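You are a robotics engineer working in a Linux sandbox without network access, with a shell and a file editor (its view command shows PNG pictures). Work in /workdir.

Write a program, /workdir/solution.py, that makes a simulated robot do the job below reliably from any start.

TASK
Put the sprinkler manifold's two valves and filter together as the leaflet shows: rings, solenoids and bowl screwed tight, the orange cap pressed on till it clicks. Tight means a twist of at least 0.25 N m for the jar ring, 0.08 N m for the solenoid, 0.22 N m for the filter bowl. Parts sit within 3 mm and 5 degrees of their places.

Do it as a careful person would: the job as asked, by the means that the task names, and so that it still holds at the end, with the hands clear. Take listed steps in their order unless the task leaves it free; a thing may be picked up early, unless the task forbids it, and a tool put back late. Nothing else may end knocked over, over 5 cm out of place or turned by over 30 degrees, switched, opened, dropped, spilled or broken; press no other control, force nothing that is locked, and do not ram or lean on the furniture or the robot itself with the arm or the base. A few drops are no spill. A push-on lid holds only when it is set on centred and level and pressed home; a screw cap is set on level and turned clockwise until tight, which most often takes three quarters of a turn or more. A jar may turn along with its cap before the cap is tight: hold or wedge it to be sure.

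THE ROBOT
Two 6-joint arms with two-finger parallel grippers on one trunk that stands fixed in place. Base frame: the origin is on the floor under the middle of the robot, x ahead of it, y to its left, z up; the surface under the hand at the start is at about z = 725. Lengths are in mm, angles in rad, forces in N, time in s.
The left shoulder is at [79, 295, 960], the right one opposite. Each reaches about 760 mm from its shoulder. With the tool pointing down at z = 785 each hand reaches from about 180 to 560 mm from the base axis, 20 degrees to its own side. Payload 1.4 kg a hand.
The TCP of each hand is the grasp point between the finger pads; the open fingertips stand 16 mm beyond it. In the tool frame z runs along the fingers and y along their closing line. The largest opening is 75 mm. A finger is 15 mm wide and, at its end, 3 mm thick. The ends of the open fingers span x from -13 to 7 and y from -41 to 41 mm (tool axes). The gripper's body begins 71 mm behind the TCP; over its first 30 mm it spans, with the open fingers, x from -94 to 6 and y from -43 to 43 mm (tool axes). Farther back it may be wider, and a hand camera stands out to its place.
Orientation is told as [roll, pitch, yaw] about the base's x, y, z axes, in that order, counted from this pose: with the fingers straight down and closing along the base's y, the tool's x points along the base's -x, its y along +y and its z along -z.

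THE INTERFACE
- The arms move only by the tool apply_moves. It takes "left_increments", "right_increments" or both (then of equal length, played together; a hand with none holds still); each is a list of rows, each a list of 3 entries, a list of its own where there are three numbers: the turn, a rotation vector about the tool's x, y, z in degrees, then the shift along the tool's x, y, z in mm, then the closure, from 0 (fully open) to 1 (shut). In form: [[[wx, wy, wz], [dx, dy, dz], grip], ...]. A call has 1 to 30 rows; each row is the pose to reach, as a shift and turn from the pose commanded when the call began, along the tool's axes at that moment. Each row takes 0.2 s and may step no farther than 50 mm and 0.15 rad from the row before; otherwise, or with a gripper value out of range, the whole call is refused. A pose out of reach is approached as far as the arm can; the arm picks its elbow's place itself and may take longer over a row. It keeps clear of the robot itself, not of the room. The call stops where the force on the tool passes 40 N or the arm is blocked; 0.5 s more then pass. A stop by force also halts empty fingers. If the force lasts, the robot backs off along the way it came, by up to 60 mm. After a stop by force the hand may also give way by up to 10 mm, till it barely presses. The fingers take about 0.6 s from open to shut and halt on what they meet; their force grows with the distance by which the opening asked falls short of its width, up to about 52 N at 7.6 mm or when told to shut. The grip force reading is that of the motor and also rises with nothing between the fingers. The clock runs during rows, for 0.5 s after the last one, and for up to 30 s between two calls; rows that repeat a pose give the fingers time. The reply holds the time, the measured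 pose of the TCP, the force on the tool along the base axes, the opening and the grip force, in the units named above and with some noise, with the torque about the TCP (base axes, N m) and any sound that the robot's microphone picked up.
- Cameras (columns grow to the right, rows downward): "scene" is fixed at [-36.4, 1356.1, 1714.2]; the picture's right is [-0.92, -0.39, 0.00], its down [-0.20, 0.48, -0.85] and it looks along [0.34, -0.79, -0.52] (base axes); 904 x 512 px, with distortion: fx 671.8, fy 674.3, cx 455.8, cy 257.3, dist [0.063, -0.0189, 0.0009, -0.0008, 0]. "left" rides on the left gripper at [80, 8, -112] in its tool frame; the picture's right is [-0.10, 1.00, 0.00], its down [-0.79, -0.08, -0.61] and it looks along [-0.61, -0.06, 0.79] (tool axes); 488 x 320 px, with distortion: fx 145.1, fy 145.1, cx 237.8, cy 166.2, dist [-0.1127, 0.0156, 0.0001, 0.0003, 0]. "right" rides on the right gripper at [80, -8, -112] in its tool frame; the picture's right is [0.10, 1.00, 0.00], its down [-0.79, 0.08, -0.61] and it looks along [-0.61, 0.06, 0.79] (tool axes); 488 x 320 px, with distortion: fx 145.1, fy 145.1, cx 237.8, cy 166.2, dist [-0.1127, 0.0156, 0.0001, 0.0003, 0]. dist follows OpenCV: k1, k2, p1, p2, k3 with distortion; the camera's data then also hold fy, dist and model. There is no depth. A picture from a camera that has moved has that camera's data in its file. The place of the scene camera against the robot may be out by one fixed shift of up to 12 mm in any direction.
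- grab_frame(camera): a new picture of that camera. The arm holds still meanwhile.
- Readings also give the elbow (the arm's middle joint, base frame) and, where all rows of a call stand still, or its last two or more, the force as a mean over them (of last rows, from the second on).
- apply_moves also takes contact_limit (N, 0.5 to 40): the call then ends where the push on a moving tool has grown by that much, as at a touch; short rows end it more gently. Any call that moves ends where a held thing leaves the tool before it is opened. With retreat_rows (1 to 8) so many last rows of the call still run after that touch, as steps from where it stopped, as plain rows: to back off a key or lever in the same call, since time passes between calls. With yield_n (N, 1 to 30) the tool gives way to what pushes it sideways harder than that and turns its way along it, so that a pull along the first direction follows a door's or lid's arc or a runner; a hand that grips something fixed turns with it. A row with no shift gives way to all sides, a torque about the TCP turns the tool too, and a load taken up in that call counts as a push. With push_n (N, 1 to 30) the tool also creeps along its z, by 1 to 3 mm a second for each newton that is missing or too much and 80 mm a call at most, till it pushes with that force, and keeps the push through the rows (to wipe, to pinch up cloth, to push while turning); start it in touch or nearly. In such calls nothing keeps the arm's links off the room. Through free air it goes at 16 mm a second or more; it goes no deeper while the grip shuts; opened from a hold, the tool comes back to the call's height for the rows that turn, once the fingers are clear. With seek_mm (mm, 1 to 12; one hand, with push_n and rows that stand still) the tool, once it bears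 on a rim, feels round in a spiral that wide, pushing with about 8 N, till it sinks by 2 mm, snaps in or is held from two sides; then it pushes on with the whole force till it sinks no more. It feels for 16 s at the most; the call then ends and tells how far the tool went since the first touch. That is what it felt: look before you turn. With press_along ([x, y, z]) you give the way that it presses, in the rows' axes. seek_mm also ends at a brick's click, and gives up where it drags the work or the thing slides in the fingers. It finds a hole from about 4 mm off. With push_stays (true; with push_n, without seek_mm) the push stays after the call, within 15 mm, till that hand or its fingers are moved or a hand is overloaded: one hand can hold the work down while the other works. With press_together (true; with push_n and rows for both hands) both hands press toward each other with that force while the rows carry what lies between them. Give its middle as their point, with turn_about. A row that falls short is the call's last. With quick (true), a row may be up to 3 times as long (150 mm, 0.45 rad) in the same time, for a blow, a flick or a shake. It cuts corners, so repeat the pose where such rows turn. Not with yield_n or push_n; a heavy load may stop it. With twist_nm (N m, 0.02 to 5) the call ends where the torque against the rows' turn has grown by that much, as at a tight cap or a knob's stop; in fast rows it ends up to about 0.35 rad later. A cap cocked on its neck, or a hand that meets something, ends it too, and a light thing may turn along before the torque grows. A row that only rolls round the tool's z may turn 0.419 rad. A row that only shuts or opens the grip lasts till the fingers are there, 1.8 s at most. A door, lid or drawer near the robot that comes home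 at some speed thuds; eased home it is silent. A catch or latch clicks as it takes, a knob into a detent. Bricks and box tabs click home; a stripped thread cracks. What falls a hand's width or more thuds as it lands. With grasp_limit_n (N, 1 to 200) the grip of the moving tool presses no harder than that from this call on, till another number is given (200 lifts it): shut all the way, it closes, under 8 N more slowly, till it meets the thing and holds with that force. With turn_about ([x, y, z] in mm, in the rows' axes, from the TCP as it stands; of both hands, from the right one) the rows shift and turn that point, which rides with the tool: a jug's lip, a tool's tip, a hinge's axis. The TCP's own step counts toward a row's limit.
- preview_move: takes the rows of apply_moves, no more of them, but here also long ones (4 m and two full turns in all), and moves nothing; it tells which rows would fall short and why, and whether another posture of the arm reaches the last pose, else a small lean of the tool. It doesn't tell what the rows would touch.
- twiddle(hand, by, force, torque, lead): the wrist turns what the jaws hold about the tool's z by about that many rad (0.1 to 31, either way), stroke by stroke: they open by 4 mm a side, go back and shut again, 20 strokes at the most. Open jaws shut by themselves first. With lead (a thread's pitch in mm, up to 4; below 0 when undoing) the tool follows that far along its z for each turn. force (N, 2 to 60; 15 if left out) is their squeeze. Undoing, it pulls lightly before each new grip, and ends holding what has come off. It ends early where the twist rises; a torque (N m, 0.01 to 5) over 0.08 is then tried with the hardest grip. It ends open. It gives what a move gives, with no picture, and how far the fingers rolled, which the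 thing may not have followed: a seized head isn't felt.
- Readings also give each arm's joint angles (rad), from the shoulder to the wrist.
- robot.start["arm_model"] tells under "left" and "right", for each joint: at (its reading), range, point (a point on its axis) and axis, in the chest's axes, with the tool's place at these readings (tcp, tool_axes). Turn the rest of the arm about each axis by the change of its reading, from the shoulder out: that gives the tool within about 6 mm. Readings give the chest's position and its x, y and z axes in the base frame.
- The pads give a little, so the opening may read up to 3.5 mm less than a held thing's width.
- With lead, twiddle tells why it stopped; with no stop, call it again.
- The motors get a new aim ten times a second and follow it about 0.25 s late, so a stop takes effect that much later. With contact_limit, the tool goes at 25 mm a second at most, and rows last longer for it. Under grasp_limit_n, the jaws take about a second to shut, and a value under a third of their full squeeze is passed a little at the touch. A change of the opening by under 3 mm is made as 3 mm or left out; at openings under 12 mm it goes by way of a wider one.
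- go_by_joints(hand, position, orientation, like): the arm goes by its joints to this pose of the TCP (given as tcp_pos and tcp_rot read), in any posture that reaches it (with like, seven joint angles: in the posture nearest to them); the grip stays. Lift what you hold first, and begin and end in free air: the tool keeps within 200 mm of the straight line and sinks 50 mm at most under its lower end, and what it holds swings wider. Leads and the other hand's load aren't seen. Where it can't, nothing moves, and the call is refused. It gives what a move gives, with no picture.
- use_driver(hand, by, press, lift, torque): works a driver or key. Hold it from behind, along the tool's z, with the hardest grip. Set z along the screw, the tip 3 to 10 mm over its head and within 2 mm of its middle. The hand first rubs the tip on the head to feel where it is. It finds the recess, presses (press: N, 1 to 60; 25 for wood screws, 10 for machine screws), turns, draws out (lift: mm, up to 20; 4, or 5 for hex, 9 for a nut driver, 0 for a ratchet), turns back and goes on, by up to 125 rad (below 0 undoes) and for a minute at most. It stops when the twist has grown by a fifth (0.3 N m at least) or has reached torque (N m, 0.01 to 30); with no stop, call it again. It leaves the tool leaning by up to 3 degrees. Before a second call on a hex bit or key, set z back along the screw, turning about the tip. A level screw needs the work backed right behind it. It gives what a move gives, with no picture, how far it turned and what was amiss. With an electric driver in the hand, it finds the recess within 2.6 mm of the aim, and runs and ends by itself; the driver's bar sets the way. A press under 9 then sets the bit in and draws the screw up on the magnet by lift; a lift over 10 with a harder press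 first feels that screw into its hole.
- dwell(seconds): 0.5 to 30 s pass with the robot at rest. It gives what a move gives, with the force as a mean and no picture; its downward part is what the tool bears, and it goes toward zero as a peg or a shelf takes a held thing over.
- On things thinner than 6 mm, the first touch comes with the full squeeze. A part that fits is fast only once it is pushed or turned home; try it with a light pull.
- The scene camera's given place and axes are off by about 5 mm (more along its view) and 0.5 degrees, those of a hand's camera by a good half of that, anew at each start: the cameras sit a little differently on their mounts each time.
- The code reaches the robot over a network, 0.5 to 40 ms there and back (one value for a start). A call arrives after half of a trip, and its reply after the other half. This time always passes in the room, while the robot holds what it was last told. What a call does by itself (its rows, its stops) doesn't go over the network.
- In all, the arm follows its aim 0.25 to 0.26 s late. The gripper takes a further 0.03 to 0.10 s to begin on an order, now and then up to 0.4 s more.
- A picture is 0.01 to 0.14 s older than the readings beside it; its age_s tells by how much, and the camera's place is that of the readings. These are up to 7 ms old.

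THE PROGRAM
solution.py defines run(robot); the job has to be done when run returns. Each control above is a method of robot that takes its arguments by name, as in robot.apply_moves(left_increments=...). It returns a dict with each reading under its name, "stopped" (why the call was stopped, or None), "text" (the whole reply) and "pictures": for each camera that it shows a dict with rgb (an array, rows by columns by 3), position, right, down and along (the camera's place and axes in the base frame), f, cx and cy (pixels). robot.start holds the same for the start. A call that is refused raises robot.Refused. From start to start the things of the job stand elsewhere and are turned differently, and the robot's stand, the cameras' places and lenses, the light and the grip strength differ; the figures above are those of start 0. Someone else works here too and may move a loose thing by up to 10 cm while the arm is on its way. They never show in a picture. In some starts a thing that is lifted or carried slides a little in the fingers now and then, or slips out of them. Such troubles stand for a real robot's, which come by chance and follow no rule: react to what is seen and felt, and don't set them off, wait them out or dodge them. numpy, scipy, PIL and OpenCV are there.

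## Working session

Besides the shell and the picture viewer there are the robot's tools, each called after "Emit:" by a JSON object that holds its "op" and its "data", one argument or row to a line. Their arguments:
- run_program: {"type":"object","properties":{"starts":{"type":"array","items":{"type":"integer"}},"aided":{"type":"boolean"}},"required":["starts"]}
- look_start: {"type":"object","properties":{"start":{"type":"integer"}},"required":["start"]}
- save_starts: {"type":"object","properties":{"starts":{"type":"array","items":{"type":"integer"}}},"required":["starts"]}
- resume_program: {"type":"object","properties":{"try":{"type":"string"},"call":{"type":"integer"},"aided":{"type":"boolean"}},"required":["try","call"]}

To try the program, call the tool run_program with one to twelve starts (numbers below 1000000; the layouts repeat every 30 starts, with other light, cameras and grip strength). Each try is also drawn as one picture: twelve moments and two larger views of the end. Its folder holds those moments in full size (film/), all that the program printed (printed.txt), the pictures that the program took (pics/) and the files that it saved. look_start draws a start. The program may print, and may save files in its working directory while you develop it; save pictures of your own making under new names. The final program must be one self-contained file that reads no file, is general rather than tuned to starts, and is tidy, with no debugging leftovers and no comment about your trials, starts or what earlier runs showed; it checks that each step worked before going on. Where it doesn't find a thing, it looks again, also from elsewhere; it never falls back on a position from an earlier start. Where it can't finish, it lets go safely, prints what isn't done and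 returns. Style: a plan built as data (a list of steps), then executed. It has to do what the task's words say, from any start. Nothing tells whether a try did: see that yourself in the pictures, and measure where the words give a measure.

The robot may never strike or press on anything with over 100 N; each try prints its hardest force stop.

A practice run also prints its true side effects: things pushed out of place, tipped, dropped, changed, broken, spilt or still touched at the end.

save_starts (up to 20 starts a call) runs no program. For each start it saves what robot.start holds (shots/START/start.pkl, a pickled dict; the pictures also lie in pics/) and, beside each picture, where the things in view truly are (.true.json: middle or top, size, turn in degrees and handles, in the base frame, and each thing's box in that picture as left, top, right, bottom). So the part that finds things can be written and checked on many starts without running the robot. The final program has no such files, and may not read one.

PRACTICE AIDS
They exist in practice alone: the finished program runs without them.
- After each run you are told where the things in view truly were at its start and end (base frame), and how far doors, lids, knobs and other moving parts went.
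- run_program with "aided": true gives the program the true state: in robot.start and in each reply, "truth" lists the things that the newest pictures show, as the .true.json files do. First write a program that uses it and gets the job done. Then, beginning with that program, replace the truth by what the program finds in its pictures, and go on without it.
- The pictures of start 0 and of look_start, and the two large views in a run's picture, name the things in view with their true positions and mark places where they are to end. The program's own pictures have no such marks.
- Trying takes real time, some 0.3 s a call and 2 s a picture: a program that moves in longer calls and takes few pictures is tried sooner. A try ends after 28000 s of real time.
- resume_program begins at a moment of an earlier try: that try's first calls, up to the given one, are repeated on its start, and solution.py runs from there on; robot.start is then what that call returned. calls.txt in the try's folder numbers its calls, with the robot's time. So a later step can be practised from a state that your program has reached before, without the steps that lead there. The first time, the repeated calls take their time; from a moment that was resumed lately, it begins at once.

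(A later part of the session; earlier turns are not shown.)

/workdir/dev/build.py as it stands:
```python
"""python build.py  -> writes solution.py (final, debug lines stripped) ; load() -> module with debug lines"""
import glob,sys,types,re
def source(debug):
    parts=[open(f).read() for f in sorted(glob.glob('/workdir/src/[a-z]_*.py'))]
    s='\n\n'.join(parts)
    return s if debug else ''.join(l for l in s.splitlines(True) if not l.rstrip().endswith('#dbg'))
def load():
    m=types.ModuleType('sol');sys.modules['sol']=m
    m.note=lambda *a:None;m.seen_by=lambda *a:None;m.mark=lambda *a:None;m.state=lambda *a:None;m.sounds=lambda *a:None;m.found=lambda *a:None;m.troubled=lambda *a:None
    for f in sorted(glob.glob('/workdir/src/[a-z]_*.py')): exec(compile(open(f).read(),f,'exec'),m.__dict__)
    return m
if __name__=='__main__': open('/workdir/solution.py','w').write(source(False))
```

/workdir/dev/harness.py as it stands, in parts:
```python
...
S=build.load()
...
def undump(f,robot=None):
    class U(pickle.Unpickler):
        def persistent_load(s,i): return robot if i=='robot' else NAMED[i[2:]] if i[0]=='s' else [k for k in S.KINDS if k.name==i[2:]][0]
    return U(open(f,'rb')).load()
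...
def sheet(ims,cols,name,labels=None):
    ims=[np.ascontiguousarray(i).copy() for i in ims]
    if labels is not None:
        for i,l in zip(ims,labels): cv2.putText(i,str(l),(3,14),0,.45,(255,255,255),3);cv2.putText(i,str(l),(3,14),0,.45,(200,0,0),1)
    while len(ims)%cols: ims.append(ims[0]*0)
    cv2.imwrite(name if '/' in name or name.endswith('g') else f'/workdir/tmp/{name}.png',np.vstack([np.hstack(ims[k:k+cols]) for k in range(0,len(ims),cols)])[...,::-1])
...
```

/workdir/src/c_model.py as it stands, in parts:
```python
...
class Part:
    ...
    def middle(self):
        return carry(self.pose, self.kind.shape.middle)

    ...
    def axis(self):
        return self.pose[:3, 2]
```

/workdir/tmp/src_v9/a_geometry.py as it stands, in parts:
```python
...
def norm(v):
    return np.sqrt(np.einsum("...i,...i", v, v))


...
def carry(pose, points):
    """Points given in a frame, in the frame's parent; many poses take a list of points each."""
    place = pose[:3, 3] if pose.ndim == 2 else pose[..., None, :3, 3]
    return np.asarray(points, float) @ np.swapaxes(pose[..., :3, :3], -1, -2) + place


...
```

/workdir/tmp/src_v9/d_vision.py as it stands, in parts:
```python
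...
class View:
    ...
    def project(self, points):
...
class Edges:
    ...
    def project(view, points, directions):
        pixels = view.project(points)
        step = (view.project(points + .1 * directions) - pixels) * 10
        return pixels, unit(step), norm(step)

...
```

```bash
cd /workdir; cat src/f_bench.py dev/job.py dev/tv.py
```

```text
# ---------------------------------------------------------------- the bench: looking and getting about

LINK = Lathe([(0, -40, MIRROR), (42, -40), (42, 40), (0, 40)])
UNSEEN = [(Box((-300, 230), (-360, 360), (-12, 95)), frame())]
CAMERA_NOISE = spread(.03 * DEG, .12)


def find_board(pictures):
    """The board's rough pose: a wooden oblong with a dark middle, on green, in the fixed camera."""
    view, cell = View(pictures["scene"]), 4
    xs, ys = np.arange(100, 1100, cell), np.arange(-800, 700, cell)
    pixels = view.project(np.stack(grid(xs, ys, [BOARD_TOP]), 1))
    red, green, blue = np.log(view.sample(pixels) + 10).T
    warmth = np.clip(2 * red - green - blue, -.2, .8) * view.shows(pixels)
    top = np.dstack([warmth.reshape(len(xs), -1), .5 * np.clip(green, 3.8, 4.8).reshape(len(xs), -1)])
    best = (-np.inf, None)
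    for heading in np.arange(-24, 25, 3) * DEG:
        x, y, _ = (np.stack(grid(np.arange(-65, 66), np.arange(-100, 101), [0]), 1) * cell @ turn(Z, heading)).T
        wood = (abs(x) < BOARD_HALF[0]) & (abs(y) < BOARD_HALF[1])
        dark = (abs(x - 35) < 48) & (abs(y) < 122)
        rim = (abs(x + 15) < BOARD_HALF[0] + 15) & (abs(y) < BOARD_HALF[1] + 20) & ~wood
        wood &= ~dark
        pattern = np.stack([wood / wood.sum() - .6 * rim / rim.sum() - .4 * dark / dark.sum(),
                            .4 * wood / wood.sum() - .4 * dark / dark.sum()], 1).reshape(131, 201, 2)
        score = cv2.matchTemplate(top.astype(np.float32), pattern.astype(np.float32), cv2.TM_CCORR)
        i, j = np.unravel_index(score.argmax(), score.shape)
        if score[i, j] > best[0]:
            best = score[i, j], frame(turn(Z, heading), (xs[i + 65], ys[j + 100], BOARD_TOP))
    return best[1]


def likeness(seen, expected):
    ratio = np.log((seen + 12) / (expected + 12))
    light = ratio.mean(-1, keepdims=True)
    return np.exp(-.5 * ((light[..., 0] / .45) ** 2 + (norm(ratio - light) / .18) ** 2))


def search(score, mean, covariance, rounds, draws, random):
    """The cross-entropy method: draw, keep the best and draw again around them."""
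    for _ in range(rounds):
        tries = np.vstack([mean, random.multivariate_normal(mean, covariance, draws, method="eigh")])
        scores = score(tries)
        best = tries[np.argsort(-scores)[:draws // 8]]
        mean, covariance = best[:draws // 16].mean(0), .2 * covariance + .9 * np.cov(best.T)
    return best[0], scores.max()


@cache
def part_balls(kind):
    """Balls along the rims and flanks of a part."""
    balls = []
    for radius, _, low, high in kind.shape.drums:
        z, a = grid(np.linspace(low + 1, high - 1, int((high - low) / 14) + 2),
                    np.linspace(0, 2 * np.pi, int(radius / 2) + 4, endpoint=False))
        balls.append(np.c_[(radius - 1) * np.cos(a), (radius - 1) * np.sin(a), z, 1 + 0 * z])
    return np.vstack(balls)


class Bench:
    """What is known of the board, the manifold, the parts and the two arms."""

    def __init__(self, robot):
        self.robot = robot
        self.arms = [Arm(robot, hand) for hand in SIDES]
        self.board = find_board(robot.start["pictures"])
        self.manifold, self.manifold_doubt = self.board, spread(0, 0)
        self.parts, self.surveyed = [], False
        self.goodwill = 0.      # toward faint finds; it grows as a part is sought in vain
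        self.loosen(.6)
        self.random = np.random.default_rng(0)

    def other(self, arm):
        return self.arms[arm is self.arms[0]]

    def missing(self, kind):
        return kind.count - sum(part.kind is kind for part in self.parts)

    def loosen(self, play):
        """The manifold may have shifted between its cleats, and the board on the table."""
        self.manifold_doubt = self.manifold_doubt + spread((1e-5, 1e-5, play / 150), (play, play, 1e-3))
        for arm in self.arms:
            arm.calibration.loosen(play)

    def fixture(self, *skipped):
        """The board, the manifold and the parts that are fitted to it."""
        return (placed(self.board, BOARD) + placed(self.manifold, MANIFOLD)
                + [p.body for p in self.parts if p.port and p not in skipped])

    def scenery(self, *skipped):
        """The table and the loose parts."""
        skipped += tuple(arm.part for arm in self.arms)
        return placed(self.board, TABLE) + [p.body for p in self.parts if not p.port and p not in skipped]

    def all_but(self, *skipped):
        return self.fixture(*skipped) + self.scenery(*skipped)

    def arm_bodies(self, arm):
        return arm.bodies(arm.pose) + [(LINK, shift(*p)) for p in arm.link_balls(arm.readings)]

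    def obstacles(self, *skipped):
        return self.all_but(*skipped) + placed(self.board, SURROUNDINGS + ([] if self.surveyed else UNSEEN))

    def on_floor(self, points):
        """The places on the board or the table below some points."""
        local = carry(inverse(self.board), points)
        local[..., 2] = np.where((abs(local[..., :2]) < BOARD_HALF).all(-1), 0, -BOARD_THICK)
        return carry(self.board, local)

    def on_top(self, points):
        """The places where things would land if they fell at some points."""
        eye = self.board[:3, 3] + 1e5 * Z
        rays = unit(points - eye)
        return eye + rays * cast(placed(self.board, TABLE) + self.fixture(), eye, rays)[0][:, None]

    # ---- looking

    def look(self, arm):
        """Take a picture with a hand's camera, and find the camera's pose by the fixture."""
        view = View(self.robot.grab_frame(camera=arm.hand)["pictures"][arm.hand])
        expected = view.pose = arm.calibration.camera(arm.readings)
        doubt = arm.calibration.doubt(arm.readings) + CAMERA_NOISE
        others = self.scenery() + [(a.part.body[0], a.pose @ a.hold) for a in self.arms if a.part]
        view.hands = arm.bodies(arm.pose) + self.arm_bodies(self.other(arm))
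        view.balance(self.fixture() + others)
        fits = []
        for more, wanted in ((0, .33), (4, .25), (15, 0)):
            fits.append((*self.fit_camera(arm, view, expected, doubt + spread(more * DEG / 5, more), others), more))
            if max(fit[0] for fit in fits) > wanted:
                break
        share, pose, manifold_motion, before, after, more = max(fits, key=lambda fit: fit[0] - fit[-1] / 300)
        view.trusted = share > .25
        view.pose = pose if view.trusted else expected
        if view.trusted:
            for each in self.arms:
                each.calibration.loosen(more * (share > fits[0][0] + .1))
            # What the picture alone says is what the fit has gained over the prediction.
            stiffness = np.linalg.inv(before[:6, :6])
            noise = np.linalg.inv(np.linalg.inv(after[:6, :6]) - .9999 * stiffness)
            step = untwist(pose @ inverse(expected), expected[:3, 3])
            seen = twist(step + noise @ stiffness @ step, expected[:3, 3]) @ expected
            arm.calibration.learn(arm.readings, seen, noise + CAMERA_NOISE)
            self.shift_manifold(manifold_motion, after[6:, 6:])
        view.hands[:len(PALM) + 2] = arm.bodies(view.pose @ inverse(arm.mount))
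        seen_by(self, arm, view, locals())  #dbg
        return view

    def fit_camera(self, arm, view, expected, doubt, others):
        """Fit the camera and the manifold together: the share of the outline that was found, the
        camera's pose, the manifold's motion, and the doubt about both before and after."""
        view.pose, middle = expected, self.manifold[:3, 3]
        before = np.block([[doubt, np.zeros((6, 6))], [np.zeros((6, 6)), self.manifold_doubt]])
        blur = view.focal[0] * np.sqrt(np.trace(doubt[:3, :3]) + np.trace(doubt[3:, 3:]) / 200 ** 2)
        if blur > 6:
            self.place_roughly(view, doubt, others)
        for reach in (8, 5, 3) if blur > 4 else (5, 3):
            view.hands[:len(PALM) + 2] = arm.bodies(view.pose @ inverse(arm.mount))
            edges = find_edges(view, self.fixture(), others, reach)
            if edges is None:
                return 0, expected, frame(), before, before
            slopes = np.c_[-edges.slopes(view.eye), edges.slopes(middle) * (edges.owners >= len(BOARD))[:, None]]
            prior = np.r_[untwist(expected @ inverse(view.pose), view.eye), np.zeros(6)]
            x, information, share = fit_edges([edges], slopes, prior, before * 3, reach)
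            view.pose = twist(x[:6], view.eye) @ view.pose
        return share, view.pose, twist(x[6:], middle), before, np.linalg.inv(information / 3 + np.linalg.inv(before))

    def shift_manifold(self, motion, doubt):
        self.manifold, self.manifold_doubt = motion @ self.manifold, doubt
        for part in self.parts:
            if part.port:
                part.pose = motion @ part.pose

    def place_roughly(self, view, doubt, others):
        """Bring the camera near its pose by the colours of the board, the manifold and the table."""
        pixels = view.pixels(6)
        rays = view.rays(pixels)
        depth, colours, _ = cast(self.fixture() + others, view.eye, rays)
        free = cast(view.hands, view.eye, rays)[2] < 0
        mask = np.zeros(view.image.shape[:2], np.float32)
        mask[tuple(pixels[free].astype(int).T[::-1])] = 1
        mask = cv2.dilate(mask, np.ones((6, 6)))
        points = view.eye + rays * np.minimum(depth, 1e4)[:, None]
        near = (abs(carry(inverse(self.board), points) + [40, 0, 0]) < [185, 350, 100]).all(1)
        keep = self.random.permutation(np.flatnonzero(free & near & np.isfinite(colours[:, 0])))[:900]
        soft, stiffness = cv2.GaussianBlur(view.image, None, 1.5), np.linalg.inv(doubt)

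        def score(xs):
            pixels = view.project(carry(inverse(twist(xs, view.eye)), points[keep]))
            shown = view.sample(pixels, mask) * view.shows(pixels)
            return (((likeness(view.sample(pixels, soft), colours[keep]) - .5) * shown).sum(1)
                    - .5 * ((xs @ stiffness) * xs).sum(1))
        if len(keep):
            view.pose = twist(search(score, np.zeros(6), doubt * 1.5, 9, 240, self.random)[0], view.eye) @ view.pose

    # ---- getting about

    def rooms(self, arm, angles, obstacles, opening=None):
        """For each set of angles, how far the arm, with what it holds, is from the obstacles, and
        how much more than 30 mm from the other arm."""
        balls = hand_balls(arm["opening"] if opening is None else opening)
        if arm.part:
            load = part_balls(arm.part.kind)
            balls = np.vstack([balls, np.c_[carry(arm.hold, load[:, :3]), load[:, 3]]])
        links = arm.link_balls(angles)
        points = np.concatenate([carry(arm.tool_at(angles), balls[:, :3]), links], 1)
        radii = np.r_[balls[:, 3], np.full(links.shape[1], 40)]
        return np.c_[gaps(obstacles, points, radii).min(1),
                     gaps(self.arm_bodies(self.other(arm)), points[:, ::5], radii[::5] + 30).min(1)]

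    def room(self, *arguments):
        return self.rooms(*arguments).min(1)

    def detours(self, arm, ends):
        """Corners of ways between two poses: first straight over the bench at some height, then at random."""
        outward = unit((ends[:, :3, 3] - arm.shoulder[:3, 3]) * [1, 1, 0])
        start, stop = angles = arm.angles_for(ends)
        for inward, level in product((.25, -.1), (0, 50, 80, 110, 140, 175, 210)):
            rise = np.maximum(BOARD_TOP + level - ends[:, 2, 3], 0)[:, None] * (level > 0)
            yield start, *arm.angles_for(moved(ends, rise * (Z - inward * outward))), stop
        high = np.c_[angles[:, :1], np.tile(arm.angles_for(self.rest_pose(arm))[1:], (2, 1))]
        for _ in range(80):
            lifted = arm.angles_for(moved(ends, self.random.normal((0, 0, 20), 12, (2, 3))))
            lifted = np.where(slack(lifted)[:, None] > .02, lifted, angles)
            far = lifted + self.random.uniform(.1, 1, (2, 1)) * (high - lifted) + self.random.normal(0, .08, (2, 6))
            yield start, lifted[0], *far, lifted[1], stop

    def route(self, arm, tool):
        """Joint readings that lead to a pose, over whatever stands between, and the room at each; or None."""
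        ends, obstacles = np.array([arm.aim, tool]), self.obstacles()
        wanted = np.minimum(self.rooms(arm, arm.angles_for(ends), obstacles) - 1.5, 14)
        best = (-np.inf, None)
        for number, corners in enumerate(map(np.array, self.detours(arm, ends))):
            if best[0] >= -number / 7 or wanted[1].min() < -2:
                break
            if slack(corners[1:-1]).min() < min(.02, slack(corners[[0, -1]]).min()) or np.isnan(corners).any():
                continue
            path = np.vstack([np.linspace(a, b, int(norm(b - a) / .035) + 2)[1:] for a, b in zip(corners, corners[1:])])
            away = norm(arm.tool_at(path)[:, None, :3, 3] - ends[:, :3, 3])[..., None]
            room = self.rooms(arm, path, obstacles)
            spare = (room - np.minimum((wanted + .15 * away).min(1), 14)).min()
            needed = np.minimum((wanted + .3 * np.maximum(away - 20, 0)).min(1), 4)
            if spare > best[0] and (room > needed).all() and slack(path).min() > min(slack(corners).min(), 0) - .01:
                best = spare, (path, room.min(1))
        number > 7 and note("route", number, best[0], wanted)  #dbg
        return best[1]

    def travel(self, arm, tool, make_way=True):
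        if arm.adrift:
            with suppress(self.robot.Refused):
                arm.go_by_joints(arm.command)
        way, other = self.route(arm, tool), self.other(arm)
        if way is None and make_way and not other.part:
            self.park(other, False)
            way = self.route(arm, tool)
        if way is None:
            arm.mishaps.append(arm.angles_for(tool))
            raise Trouble("no clear way for the arm")
        path, room = way
        if not arm.follow(path, np.clip(1.3 * minimum_filter1d(room, 5), 7, 28 if arm.part else 39)):
            raise Trouble("the arm was stopped on its way")
        arm.adrift = norm(arm.command[:3, 3] - arm.reading[:3, 3]) > 5

    def rest_pose(self, arm):
        return tool_pose(arm.shoulder[:3, 3] + (240, 110 * arm.side, -20), 25 * DEG * arm.side)

    def park(self, arm, make_way=True):
        if norm(arm.pose[:3, 3] - self.rest_pose(arm)[:3, 3]) > 40:
            self.travel(arm, self.rest_pose(arm), make_way)

    def viewpoints(self, arm, target, distance=150, elevation=55 * DEG, aside=0.):
        """Tool poses that show a point, with their costs, the nearest to the wish first."""
        offset = target - arm.shoulder[:3, 3]
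        swing, tilt, below, far = grid(np.arange(-60, 61, 15) * DEG, np.arange(-20, 51, 10) * DEG,
                                       np.array([4, 12, 22]) * DEG, distance * np.array([1, 1.2, 1.45, 1.75, 2.1]))
        heading = np.arctan2(offset[1], offset[0]) + swing
        tools = tool_pose(np.zeros(3), heading, tilt)
        sight = tool_pose(np.zeros(3), heading, tilt + below)[:, :3, 2]
        tools[:, :3, 3] = target - far[:, None] * sight - (tools @ arm.mount)[:, :3, 3]
        angles = arm.angles_for(tools)
        cost = (3 * np.log(far / distance) + 2 * abs(np.pi / 2 - tilt - below - elevation)
                + abs(swing - aside) + abs(below - 12 * DEG) + arm.dislike(angles))
        order = np.argsort(cost)
        order = order[slack(angles[order]) > .1]
        obstacles = self.obstacles()
        for first in range(0, len(order), 25):
            some = order[first:first + 25]
            for i in some[self.room(arm, angles[some], obstacles) > 18]:
                yield cost[i], tools[i]

    def look_at(self, arm, target, **wish):
        for _, tool in self.viewpoints(arm, target, **wish):
            self.travel(arm, tool)
            return self.look(arm)
        raise Trouble("no place to look from")

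    def look_closely(self, target):
        """Two pictures of a place, from different sides."""
        arm = self.arms[int(carry(inverse(self.board), target)[1] < 10)]
        self.park(self.other(arm))
        first = np.sign(target[1] - (arm.pose @ arm.mount)[1, 3]) * 35 * DEG
        return [self.look_at(arm, target, distance=125, elevation=50 * DEG, aside=aside) for aside in (first, -first)]

    def survey(self):
        """Pictures of the whole working area. The first survey also calibrates the hands; later
        ones look from other places."""
        stations = np.array([(-60, 60, 0), (-130, 20, -30), (40, 130, 25), (-170, 160, 25), (-110, 270, -20),
                             (60, 280, -30), (50, 260, 30)])
        views = []
        for arm in self.arms:
            self.park(self.other(arm))
            own = []
            for x, y, aside in stations + self.surveyed * self.random.uniform(-1, 1, stations.shape) * (40, 30, 20):
                target = carry(self.board, (x, y * arm.side, 0))
                own.append(self.look_at(arm, target, distance=220, aside=aside * DEG * arm.side))
            if not self.surveyed:
                arm.find_fingers(own[:4])
            views += [view for view in own if view.trusted]
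        return views
from harness import *
import re
def sounds(arm): return [l for l in arm.reply['text'].splitlines() if not l.startswith(('left','right','chest','time_s','taken'))]
def hooks(R):
    R.step=0;R.g=R.__dict__.get('g');os.makedirs('cases',exist_ok=True)
    def truth(b,part):
        if R.g is None:
            for l in R.log:
                for t in l.get('truth') or []:
                    if t['name']=='gasket' and 'centre' in t and R.g is None: R.g=t['centre']
        if R.g is None or not R.truth: return None
        W=b.board@S.inverse(S.shift(R.g[0]+8,R.g[1]+212,737))
        T=[dict(t,at=S.carry(W,t['centre']),W=W) for t in R.truth if KIND.get(t['name']) is part.kind and 'centre' in t]
        return min(T,key=lambda t:S.norm(t['at']-part.middle)) if T else None
    def found(b,part,find,views,what,others=(),step=None):
        p=S.Part(part.kind,find.pose) if find else part;t=truth(b,p);m=S.carry(S.inverse(b.board),p.middle)
        s=f"{what} {p.kind.name} ({m[0]:.0f},{m[1]:.0f},{m[2]:.1f}) t{np.degrees(S.angle_between(p.axis,S.Z)):.0f}"
        if find: s+=f" q{find.quality:.2f} sh{find.share:.2f} e{find.ease:.2f}"
        if what=='reach': s+=f" rival{max([o.worth for o in others if o.likely],default=0)/max(find.worth,1e-3):.1f} d{S.norm(p.middle-part.middle):.1f}"
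        if t: e=p.middle-t['at'];s+=f" TRUE t{t['tilt']} err({e[0]:.1f},{e[1]:.1f},{e[2]:.1f})"
        R.note(s)
        if what in('examine','reach','screw'): dump(dict(b=b,part=part,views=views,truth=t,step=R.step,n=R.n,g=R.g,best=p.pose),f'cases/{R.n:04d}_{what}.pkl')
    def state(b,arm,step,what):
        M=S.inverse(step.pose(b,0))@arm.pose@arm.hold
        R.note(what,np.r_[M[:3,3],np.degrees(M[:2,2])],'lag',arm.aim[:3,3]-arm.pose[:3,3],*sounds(arm))
    def mark(b,part,views):
        t=truth(b,part)
        if t: R.note('held err',part.middle-t['at'],'tilt',round(np.degrees(S.angle_between(part.axis,S.Z))),t['tilt'])
        dump(dict(b=b,part=part,views=views,truth=t,step=R.step,n=R.n,g=R.g,best=part.pose),f'cases/{R.n:04d}_hold.pkl')
    def troubled(b,step,e):
        R.note('TROUBLE',step.kind.name,repr(e),'<'.join(f.name for f in traceback.extract_tb(e.__traceback__)[:0:-1]))
    S.found,S.state,S.mark,S.sounds,S.troubled=found,state,mark,sounds,troubled
    inner=getattr(S,'inner',S.carry_out);S.inner=inner
    def carry_out(b,step):
        R.b=b;R.step=S.PLAN.index(step);R.note('BEGIN',R.step,step.kind.name,step.port,'t',round(R.log[-1].get('time_s',0)) if R.log else 0);dump(dict(b=b,step=R.step,n=R.n,g=R.g),f'cases/{R.n:04d}_begin.pkl');inner(b,step)
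    S.carry_out=carry_out
def whole(robot):
    R=begin(robot);hooks(R)
    try: S.run(R)
    except Exception: R.note('CRASH',traceback.format_exc())
    finally: R.views=[];end(R,R.__dict__.get('b'))
def resume(robot,f,last=16,plan=None):
    R=begin(robot);c=undump(f,R);R.n=c['n'];R.g=c['g'];hooks(R);b=c['b']
    try:
        for step in plan or S.PLAN[c['step']:last]: S.carry_out(b,step)
    except Exception: R.note('CRASH',traceback.format_exc())
    finally: R.views=[];end(R,b)
import sys,re
r,lo,hi=sys.argv[1],int(sys.argv[2]),int(sys.argv[3]);skip=sys.argv[4] if len(sys.argv)>4 else 'NONE'
for l in open(f'../runs/{r.split("_")[0].zfill(3)}_start{r.split("_")[1]}/trace.txt'):
    w=l.split()
    if len(w)>1 and w[0].isdigit() and lo<=int(w[0])<=hi and not re.fullmatch(skip,w[1]):
        l=re.sub(r'(\.\d)\d+',r'\1',l) if w[1] not in('examine','reach','stock','look') else l
        print(re.sub(r' +',' ',l).replace('[ ','[').replace(' ]',']').rstrip()[:170])
```

```bash
cd /workdir/dev; python tv.py 27_100 1100 1420 'look|miss|guide|refit|route|drag|turn|screw' | head -150
```

```text
1118 examine filter bowl (39,86,83.9) t1 q0.37 sh0.35 e1.10
1118 STEP filter bowl filter [0.5 1.0 38.1] 0
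1118 BEGIN 15 orange cap filter t 0
1123 examine orange cap (-170,-314,-4.2) t180 q0.71 sh0.56 e1.00
1123 STEP orange cap filter [451.0 179.9 -11.6] 0
1123 plan orange cap [('right', 140, 8.2, [0.0, 1.0, 0.0, 347.0, -71.5, 736.8]), ('right', 65, 4.0, [-0.0, -0.0, 1.0, 570.8, 81.6, 863.2])]
1126 reach orange cap (-172,-313,-4.2) t180 q0.44 sh0.20 e1.00 rival1.0 d1.4
1128 shut 22.6 23.6 36.2
1132 hold [-8. -14. -13. -13. -13. -14. -14.] [0.0 -0.1 -0.0 -0.0]
1140 examine orange cap (-188,-60,-0.2) t90 q0.75 sh0.41 e1.00
1140 STEP orange cap filter [270.3 89.9 -7.8] 0
1140 plan orange cap [('left', 80, 5.2, [-0.0, -0.0, 1.0, 571.4, 82.0, 863.2])]
1144 reach orange cap (-189,-61,-0.2) t90 q0.72 sh0.29 e1.00 rival1.3 d1.1
1144 TROUBLE orange cap Missed('the orange cap has moved') reach_for<take<bring
1149 examine orange cap (-188,-60,0.1) t90 q0.74 sh0.44 e1.00
1149 STEP orange cap filter [270.4 89.9 -7.4] 0
1149 plan orange cap [('right', 55, 8.2, [-0.0, -0.0, 1.0, 571.3, 81.5, 863.2])]
1152 reach orange cap (-189,-62,0.1) t90 q0.66 sh0.20 e1.00 rival0.9 d1.4
1154 shut 22.8 23.6 35.0
1161 hold [1. -15. -16. -5. -5. -5. -6.] [0.1 -1.0 -0.0 -0.6]
1167 hold [-0. -15. -6. -6. -7. -7. -7.] [0.1 -0.6 -0.1 -0.5]
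1171 entry [-1.7 -2.0 135.5 -6. -4.8] lag [2.0 1.4 0.0]
1172 enter [0.5 1.0 129.9 -0.2 -0.6] lag [1.2 -0.9 -3.2]
1173 circled [1.8 1.5 130.0 -0.6 -0.7] lag [-0.1 -1.3 -3.7]
1177 hold [-0. -13. -4. -3. -4. -4. -4. -7. -3. -4.] [0.1 -0.8 -0.1 -0.6]
1178 entry [-1.9 -1.2 134.5 -6.1 -4.9] lag [2.0 0.0 3.6]
1179 enter [0.9 0.9 133.1 -0.3 -0.7] lag [0.8 -1.8 -3.1]
1180 circled [0.3 0.5 131.3 -0.4 -0.5] lag [0.7 -0.9 -2.3]
1184 hold [1. -2. -11. -2. -3. -2. -2. -9. -2. -1.] [0.1 -1.0 -0.0 -0.7]
1188 entry [0.2 -0.4 135.5 0.1 0.0] lag [2.2 0.4 -0.3]
1189 enter [1.0 1.3 129.9 -0.3 -0.2] lag [1.9 -1.0 -3.7]
1190 circled [2.4 1.3 130.2 -1.1 -0.6] lag [0.1 -1.8 -3.9]
1194 hold [0. -3. -12. -3. -3. -3. -4. -7. -3. -3.] [0.1 -0.7 -0.0 -0.6]
1198 entry [-2.5 -0.1 136.1 -6.1 -5.1] lag [2.4 -0.1 -0.3]
1199 enter [0.9 1.9 130.0 -0.5 -0.6] lag [1.2 -2.1 -3.1]
1200 circled [1.7 -0.0 129.8 -0.7 -0.8] lag [-0.0 -0.9 -3.7]
1204 hold [0. -12. -3. -3. -3. -3. -4. -7. -3. -3.] [0.1 -0.9 -0.0 -0.7]
1208 entry [-1.2 -2.7 135.9 -6.2 -5.1] lag [2.0 0.8 0.2]
1209 enter [1.3 -0.3 130.2 -0.5 -0.5] lag [0.6 0.0 -2.8]
1210 circled [1.6 0.6 130.1 -0.8 -0.7] lag [-0.5 -0.1 -3.3]
1211 put back the orange cap does not go in
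1215 hold [-3. -8. -9. -9. -9. -8. -10.] [0.0 -0.5 -0.0 -0.3]
1219 TROUBLE orange cap Blocked('the orange cap does not go in') insert<put_in<bring<bring
1219 BEGIN 14 filter bowl filter t 2112
1224 examine filter bowl (38,86,84.0) t1 q0.27 sh0.42 e1.10
1224 STEP filter bowl filter [0.0 0.7 38.3] 0
1224 BEGIN 15 orange cap filter t 0
1230 examine orange cap (-190,-59,0.1) t90 q0.76 sh0.44 e1.00
1230 STEP orange cap filter [270.9 90.0 -7.5] 0
1230 plan orange cap [('right', 70, 4.0, [-0.0, -0.0, 1.0, 571.2, 81.7, 863.2])]
1233 reach orange cap (-190,-60,0.1) t90 q0.72 sh0.40 e1.00 rival1.4 d0.7
1233 TROUBLE orange cap Missed('the orange cap has moved') reach_for<take<bring
1237 examine orange cap (-190,-59,0.0) t90 q0.75 sh0.42 e1.00
1237 STEP orange cap filter [270.7 90. -7.5] 0
1237 plan orange cap [('left', 80, 5.2, [-0.0, -0.0, 1.0, 571.5, 81.5, 863.2])]
1241 reach orange cap (-190,-60,0.0) t90 q0.75 sh0.25 e1.00 rival1.3 d0.9
1241 TROUBLE orange cap Missed('the orange cap has moved') reach_for<take<bring
1246 examine orange cap (-190,-59,-0.0) t90 q0.74 sh0.45 e1.00
1246 STEP orange cap filter [270.9 90. -7.6] 0
1246 plan orange cap [('right', 50, 7.6, [-0.0, -0.0, 1.0, 571.6, 81.5, 863.2])]
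1249 reach orange cap (-190,-60,-0.0) t90 q0.61 sh0.23 e1.00 rival0.9 d1.0
1249 TROUBLE orange cap Missed('the orange cap has moved') reach_for<take<bring
1279 stock orange cap (-190,-60,-0.1) t90 q0.72 sh0.41 e1.00
1283 examine orange cap (-190,-59,0.2) t90 q0.74 sh0.43 e1.00
1283 STEP orange cap filter [270.7 90.0 -7.4] 0
1283 plan orange cap [('right', 70, 10.0, [-0.0, 0.0, 1.0, 571.0, 81.9, 863.2])]
1286 reach orange cap (-190,-59,0.2) t90 q0.66 sh0.16 e1.00 rival2.2 d0.6
1286 TROUBLE orange cap Missed('the orange cap has moved') reach_for<take<bring
1290 examine orange cap (-190,-59,0.1) t90 q0.74 sh0.42 e1.00
1290 STEP orange cap filter [271.1 90.0 -7.4] 0
1290 plan orange cap [('left', 80, 5.8, [-0.0, 0.0, 1.0, 571.8, 81.4, 863.2])]
1294 reach orange cap (-190,-60,0.1) t90 q0.74 sh0.26 e1.00 rival1.6 d1.2
1294 TROUBLE orange cap Missed('the orange cap has moved') reach_for<take<bring
1299 examine orange cap (-190,-59,0.1) t90 q0.74 sh0.44 e1.00
1299 STEP orange cap filter [270.7 90.0 -7.4] 0
1299 plan orange cap [('left', 75, 4.6, [-0.0, 0.0, 1.0, 571.4, 81.5, 863.2])]
1303 reach orange cap (-190,-60,0.1) t90 q0.73 sh0.20 e1.00 rival1.7 d0.7
1303 TROUBLE orange cap Missed('the orange cap has moved') reach_for<take<bring
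1333 stock orange cap (-190,-59,0.0) t90 q0.72 sh0.44 e1.00
1337 examine orange cap (-190,-59,0.1) t90 q0.77 sh0.42 e1.00
1337 STEP orange cap filter [270.5 89.9 -7.4] 0
1337 plan orange cap [('right', 55, 2.8, [-0.0, 0.0, 1.0, 570.8, 81.8, 863.2])]
1340 reach orange cap (-190,-60,0.1) t90 q0.70 sh0.49 e1.00 rival1.0 d1.0
1340 TROUBLE orange cap Missed('the orange cap has moved') reach_for<take<bring
1344 examine orange cap (-190,-59,0.5) t90 q0.73 sh0.44 e1.00
1344 STEP orange cap filter [271.4 90.0 -7.1] 0
1344 plan orange cap [('right', 55, 2.8, [-0.0, 0.0, 1.0, 571.9, 81.5, 863.1])]
1348 reach orange cap (-190,-60,0.5) t90 q0.64 sh0.18 e1.00 rival1.0 d0.7
1348 TROUBLE orange cap Missed('the orange cap has moved') reach_for<take<bring
1353 examine orange cap (-190,-59,0.2) t90 q0.74 sh0.42 e1.00
1353 STEP orange cap filter [271.0 90.0 -7.4] 0
1353 plan orange cap [('right', 80, 10.6, [-0.0, 0.0, 1.0, 571.7, 81.5, 863.1])]
1356 reach orange cap (-190,-60,0.2) t90 q0.67 sh0.33 e1.00 rival1.4 d0.8
1356 TROUBLE orange cap Missed('the orange cap has moved') reach_for<take<bring
1386 stock orange cap (-190,-60,-0.1) t90 q0.71 sh0.38 e1.00
1390 examine orange cap (-190,-59,0.1) t90 q0.74 sh0.42 e1.00
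1390 STEP orange cap filter [270.9 89.9 -7.4] 0
1390 plan orange cap [('right', 80, 5.2, [-0.0, 0.0, 1.0, 571.2, 82.1, 863.1])]
1393 reach orange cap (-190,-60,0.1) t90 q0.69 sh0.51 e1.00 rival1.1 d0.9
1397 shut 22.9 23.6 34.0
1403 hold [-10. -15. -15. -16. -17. -17. -15.] [-0.0 0.6 0.0 0.0]
1408 hold [-9. -14. -14. -15. -14. -17. -14.] [-0.0 0.6 0. 0.]
1412 entry [-0.8 -1.1 135.4 -6.2 -5.0] lag [-0.1 0.2 -0.4]
1413 enter [-0.1 0.8 127.9 -0.2 -0.9] lag [0.5 -0.3 -2.5]
1414 sink [-0.2 1.4 126.7 -0.2 -0.9] lag [0.8 -0.8 -3.0]
1416 press 5 [-0.3 -1.6 -5.0] []
1417 press 10 [-1.1 -0.6 -9.8] []
1418 press 15 [-0.5 -1.0 -11.9] []
1419 press 20 [-2.1 -0.0 -14.5] []
1420 press 25 [-1.5 0.0 -18.3] ['heard: snap']
```

```bash
cd /workdir/dev; cat raw.py; cat t83.py; ls ../runs/027_start100/cases | tail -40
```

```text
"""python raw.py RUN_START lo hi [x y z half]  -> tmp/a.jpg; raw hand pictures, centred on a point (base frame)"""
import sys,glob,json,os,cv2,numpy as np
r,s=sys.argv[1].split('_');D=f'/workdir/runs/{int(r):03d}_start{s}';lo,hi=map(int,sys.argv[2:4])
c=np.array(list(map(float,sys.argv[4:7]))) if len(sys.argv)>6 else None;half=float(sys.argv[7]) if len(sys.argv)>7 else 90
F=sorted((int(os.path.basename(f).split('_')[0]),f) for f in glob.glob(D+'/pics/*.png'));F=[f for f in F if lo<=f[0]<=hi]
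ims=[];px=int(os.environ.get('PX',210));cols=int(os.environ.get('COLS',7))
for n,f in F:
    j=json.load(open(f[:-3]+'json'));im=cv2.imread(f);im=(255*(im/255.)**.65).astype(np.uint8)
    o=np.array(j['position']);R=np.array([j['right'],j['down'],j['along']])
    if c is None: im=cv2.resize(im[::-1,::-1],(px*3//2,px))
    else:
        z=(c-o)/np.linalg.norm(c-o);x=np.cross(z,[1e-3,0,1]);x/=np.linalg.norm(x);y=np.cross(z,x);g=(np.arange(px)-px/2+.5)*half*2/px
        P=(c+g[None,:,None]*x+g[:,None,None]*y-o)@R.T;u=P[...,:2]/np.maximum(P[...,2:],1);r2=(u**2).sum(-1,keepdims=True);d=j['dist']
        u=u*(1+d[0]*r2+d[1]*r2**2)*j['f']+[j['cx'],j['cy']];im=cv2.remap(im,u.astype(np.float32),None,cv2.INTER_CUBIC)
    im=np.ascontiguousarray(im);l=f"{n}{os.path.basename(f).split('_')[1][0]}";cv2.putText(im,l,(3,14),0,.5,(255,255,255),3);cv2.putText(im,l,(3,14),0,.5,(0,0,200),1);ims.append(im)
while len(ims)%cols: ims.append(ims[0]*0)
cv2.imwrite('/workdir/tmp/a.jpg',np.vstack([np.hstack(ims[k:k+cols]) for k in range(0,len(ims),cols)]));print([n for n,_ in F])
from harness import *
import glob
ims=[];L=[]
for a in sys.argv[1:]:
    r,n=a.split(':');fs=sorted(glob.glob(f'../runs/{r.split("_")[0].zfill(3)}_start{r.split("_")[1]}/cases/*.pkl'));f=[x for x in fs if 'begin' not in x and int(x.split('/')[-1][:4])<=int(n)][-1];c=undump(f);b=c['b']
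    for v in c['views'][:1]:
        ims.append(cv2.resize(overlay(v,b.fixture()+[c['part'].body]),None,fx=.75,fy=.75,interpolation=cv2.INTER_AREA));L.append(f"{r}:{c['n']}")
sheet(ims,2,'/workdir/tmp/a.jpg',L)
1123_examine.pkl
1126_reach.pkl
1132_hold.pkl
1140_examine.pkl
1144_reach.pkl
1149_examine.pkl
1152_reach.pkl
1161_hold.pkl
1167_hold.pkl
1177_hold.pkl
1184_hold.pkl
1194_hold.pkl
1204_hold.pkl
1215_hold.pkl
1219_begin.pkl
1224_begin.pkl
1224_examine.pkl
1230_examine.pkl
1233_reach.pkl
1237_examine.pkl
1241_reach.pkl
1246_examine.pkl
1249_reach.pkl
1283_examine.pkl
1286_reach.pkl
1290_examine.pkl
1294_reach.pkl
1299_examine.pkl
1303_reach.pkl
1337_examine.pkl
1340_reach.pkl
1344_examine.pkl
1348_reach.pkl
1353_examine.pkl
1356_reach.pkl
1390_examine.pkl
1393_reach.pkl
1403_hold.pkl
1408_hold.pkl
1426_examine.pkl
```

```bash
cd /workdir/dev; cat > t93.py <<'E'
from harness import *
import glob
ims=[];L=[]
for a in sys.argv[1:]:
    r,n=a.split(':');fs=sorted(glob.glob(f'../runs/{r.split("_")[0].zfill(3)}_start{r.split("_")[1]}/cases/*.pkl'));f=[x for x in fs if 'begin' not in x and int(x.split('/')[-1][:4])<=int(n)][-1];c=undump(f);b=c['b'];p=c['part']
    print(a,'axis',p.axis.round(2),'best',c['best'][:3,2].round(2))
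    for v in c['views'][:2]:
        u=v.project(p.middle[None])[0];d=S.norm(p.middle-v.eye);h=int(145*32/d)
        raw=np.clip(255*(np.clip(v.image,0,255)/255.)**.65,0,255).astype(np.uint8)
        k=240/(2*h);M=np.array([[k,0,120-k*u[0]],[0,k,120-k*u[1]]])
        im=cv2.warpAffine(raw,M,(240,240),flags=cv2.INTER_CUBIC);ov=im.copy()
        P=S.carry(p.pose,np.array([(r*np.cos(t),r*np.sin(t),z) for r,z in((11.8,0),(8,0)) for t in np.arange(24)*np.pi/12]));Q=S.carry(p.pose,np.array([(11.8*np.cos(t),11.8*np.sin(t),15) for t in np.arange(24)*np.pi/12]))
        for pts,col in((P,(0,255,0)),(Q,(0,0,255))):
            for q in v.project(pts): cv2.circle(ov,tuple((M@[*q,1]).astype(int).tolist()),1,col,-1)
        ims+= [im[::-1,::-1].copy(),ov[::-1,::-1].copy()];L+=[f"{c['n']}",'']
sheet(ims,8,'/workdir/tmp/a.jpg',L)
E
python t93.py 27_100:1149 27_100:1152 27_100:1161 27_100:1167 27_100:1177 27_100:1390 27_100:1403 27_100:1408
```

```text
27_100:1149 axis [-0.01 -1.   -0.  ] best [ 0.02 -1.    0.  ]
27_100:1152 axis [ 0.02 -1.    0.  ] best [ 0.03 -1.    0.  ]
27_100:1161 axis [-0.09 -0.1   0.99] best [-0.09 -0.1   0.99]
27_100:1167 axis [-0.1  -0.09  0.99] best [-0.1  -0.09  0.99]
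27_100:1177 axis [-0.1  -0.08  0.99] best [-0.1  -0.08  0.99]
27_100:1390 axis [0.01 1.   0.  ] best [-0.03  1.   -0.  ]
27_100:1403 axis [-0.1  -0.08  0.99] best [-0.1  -0.08  0.99]
27_100:1408 axis [-0.1  -0.09  0.99] best [-0.1  -0.09  0.99]
```

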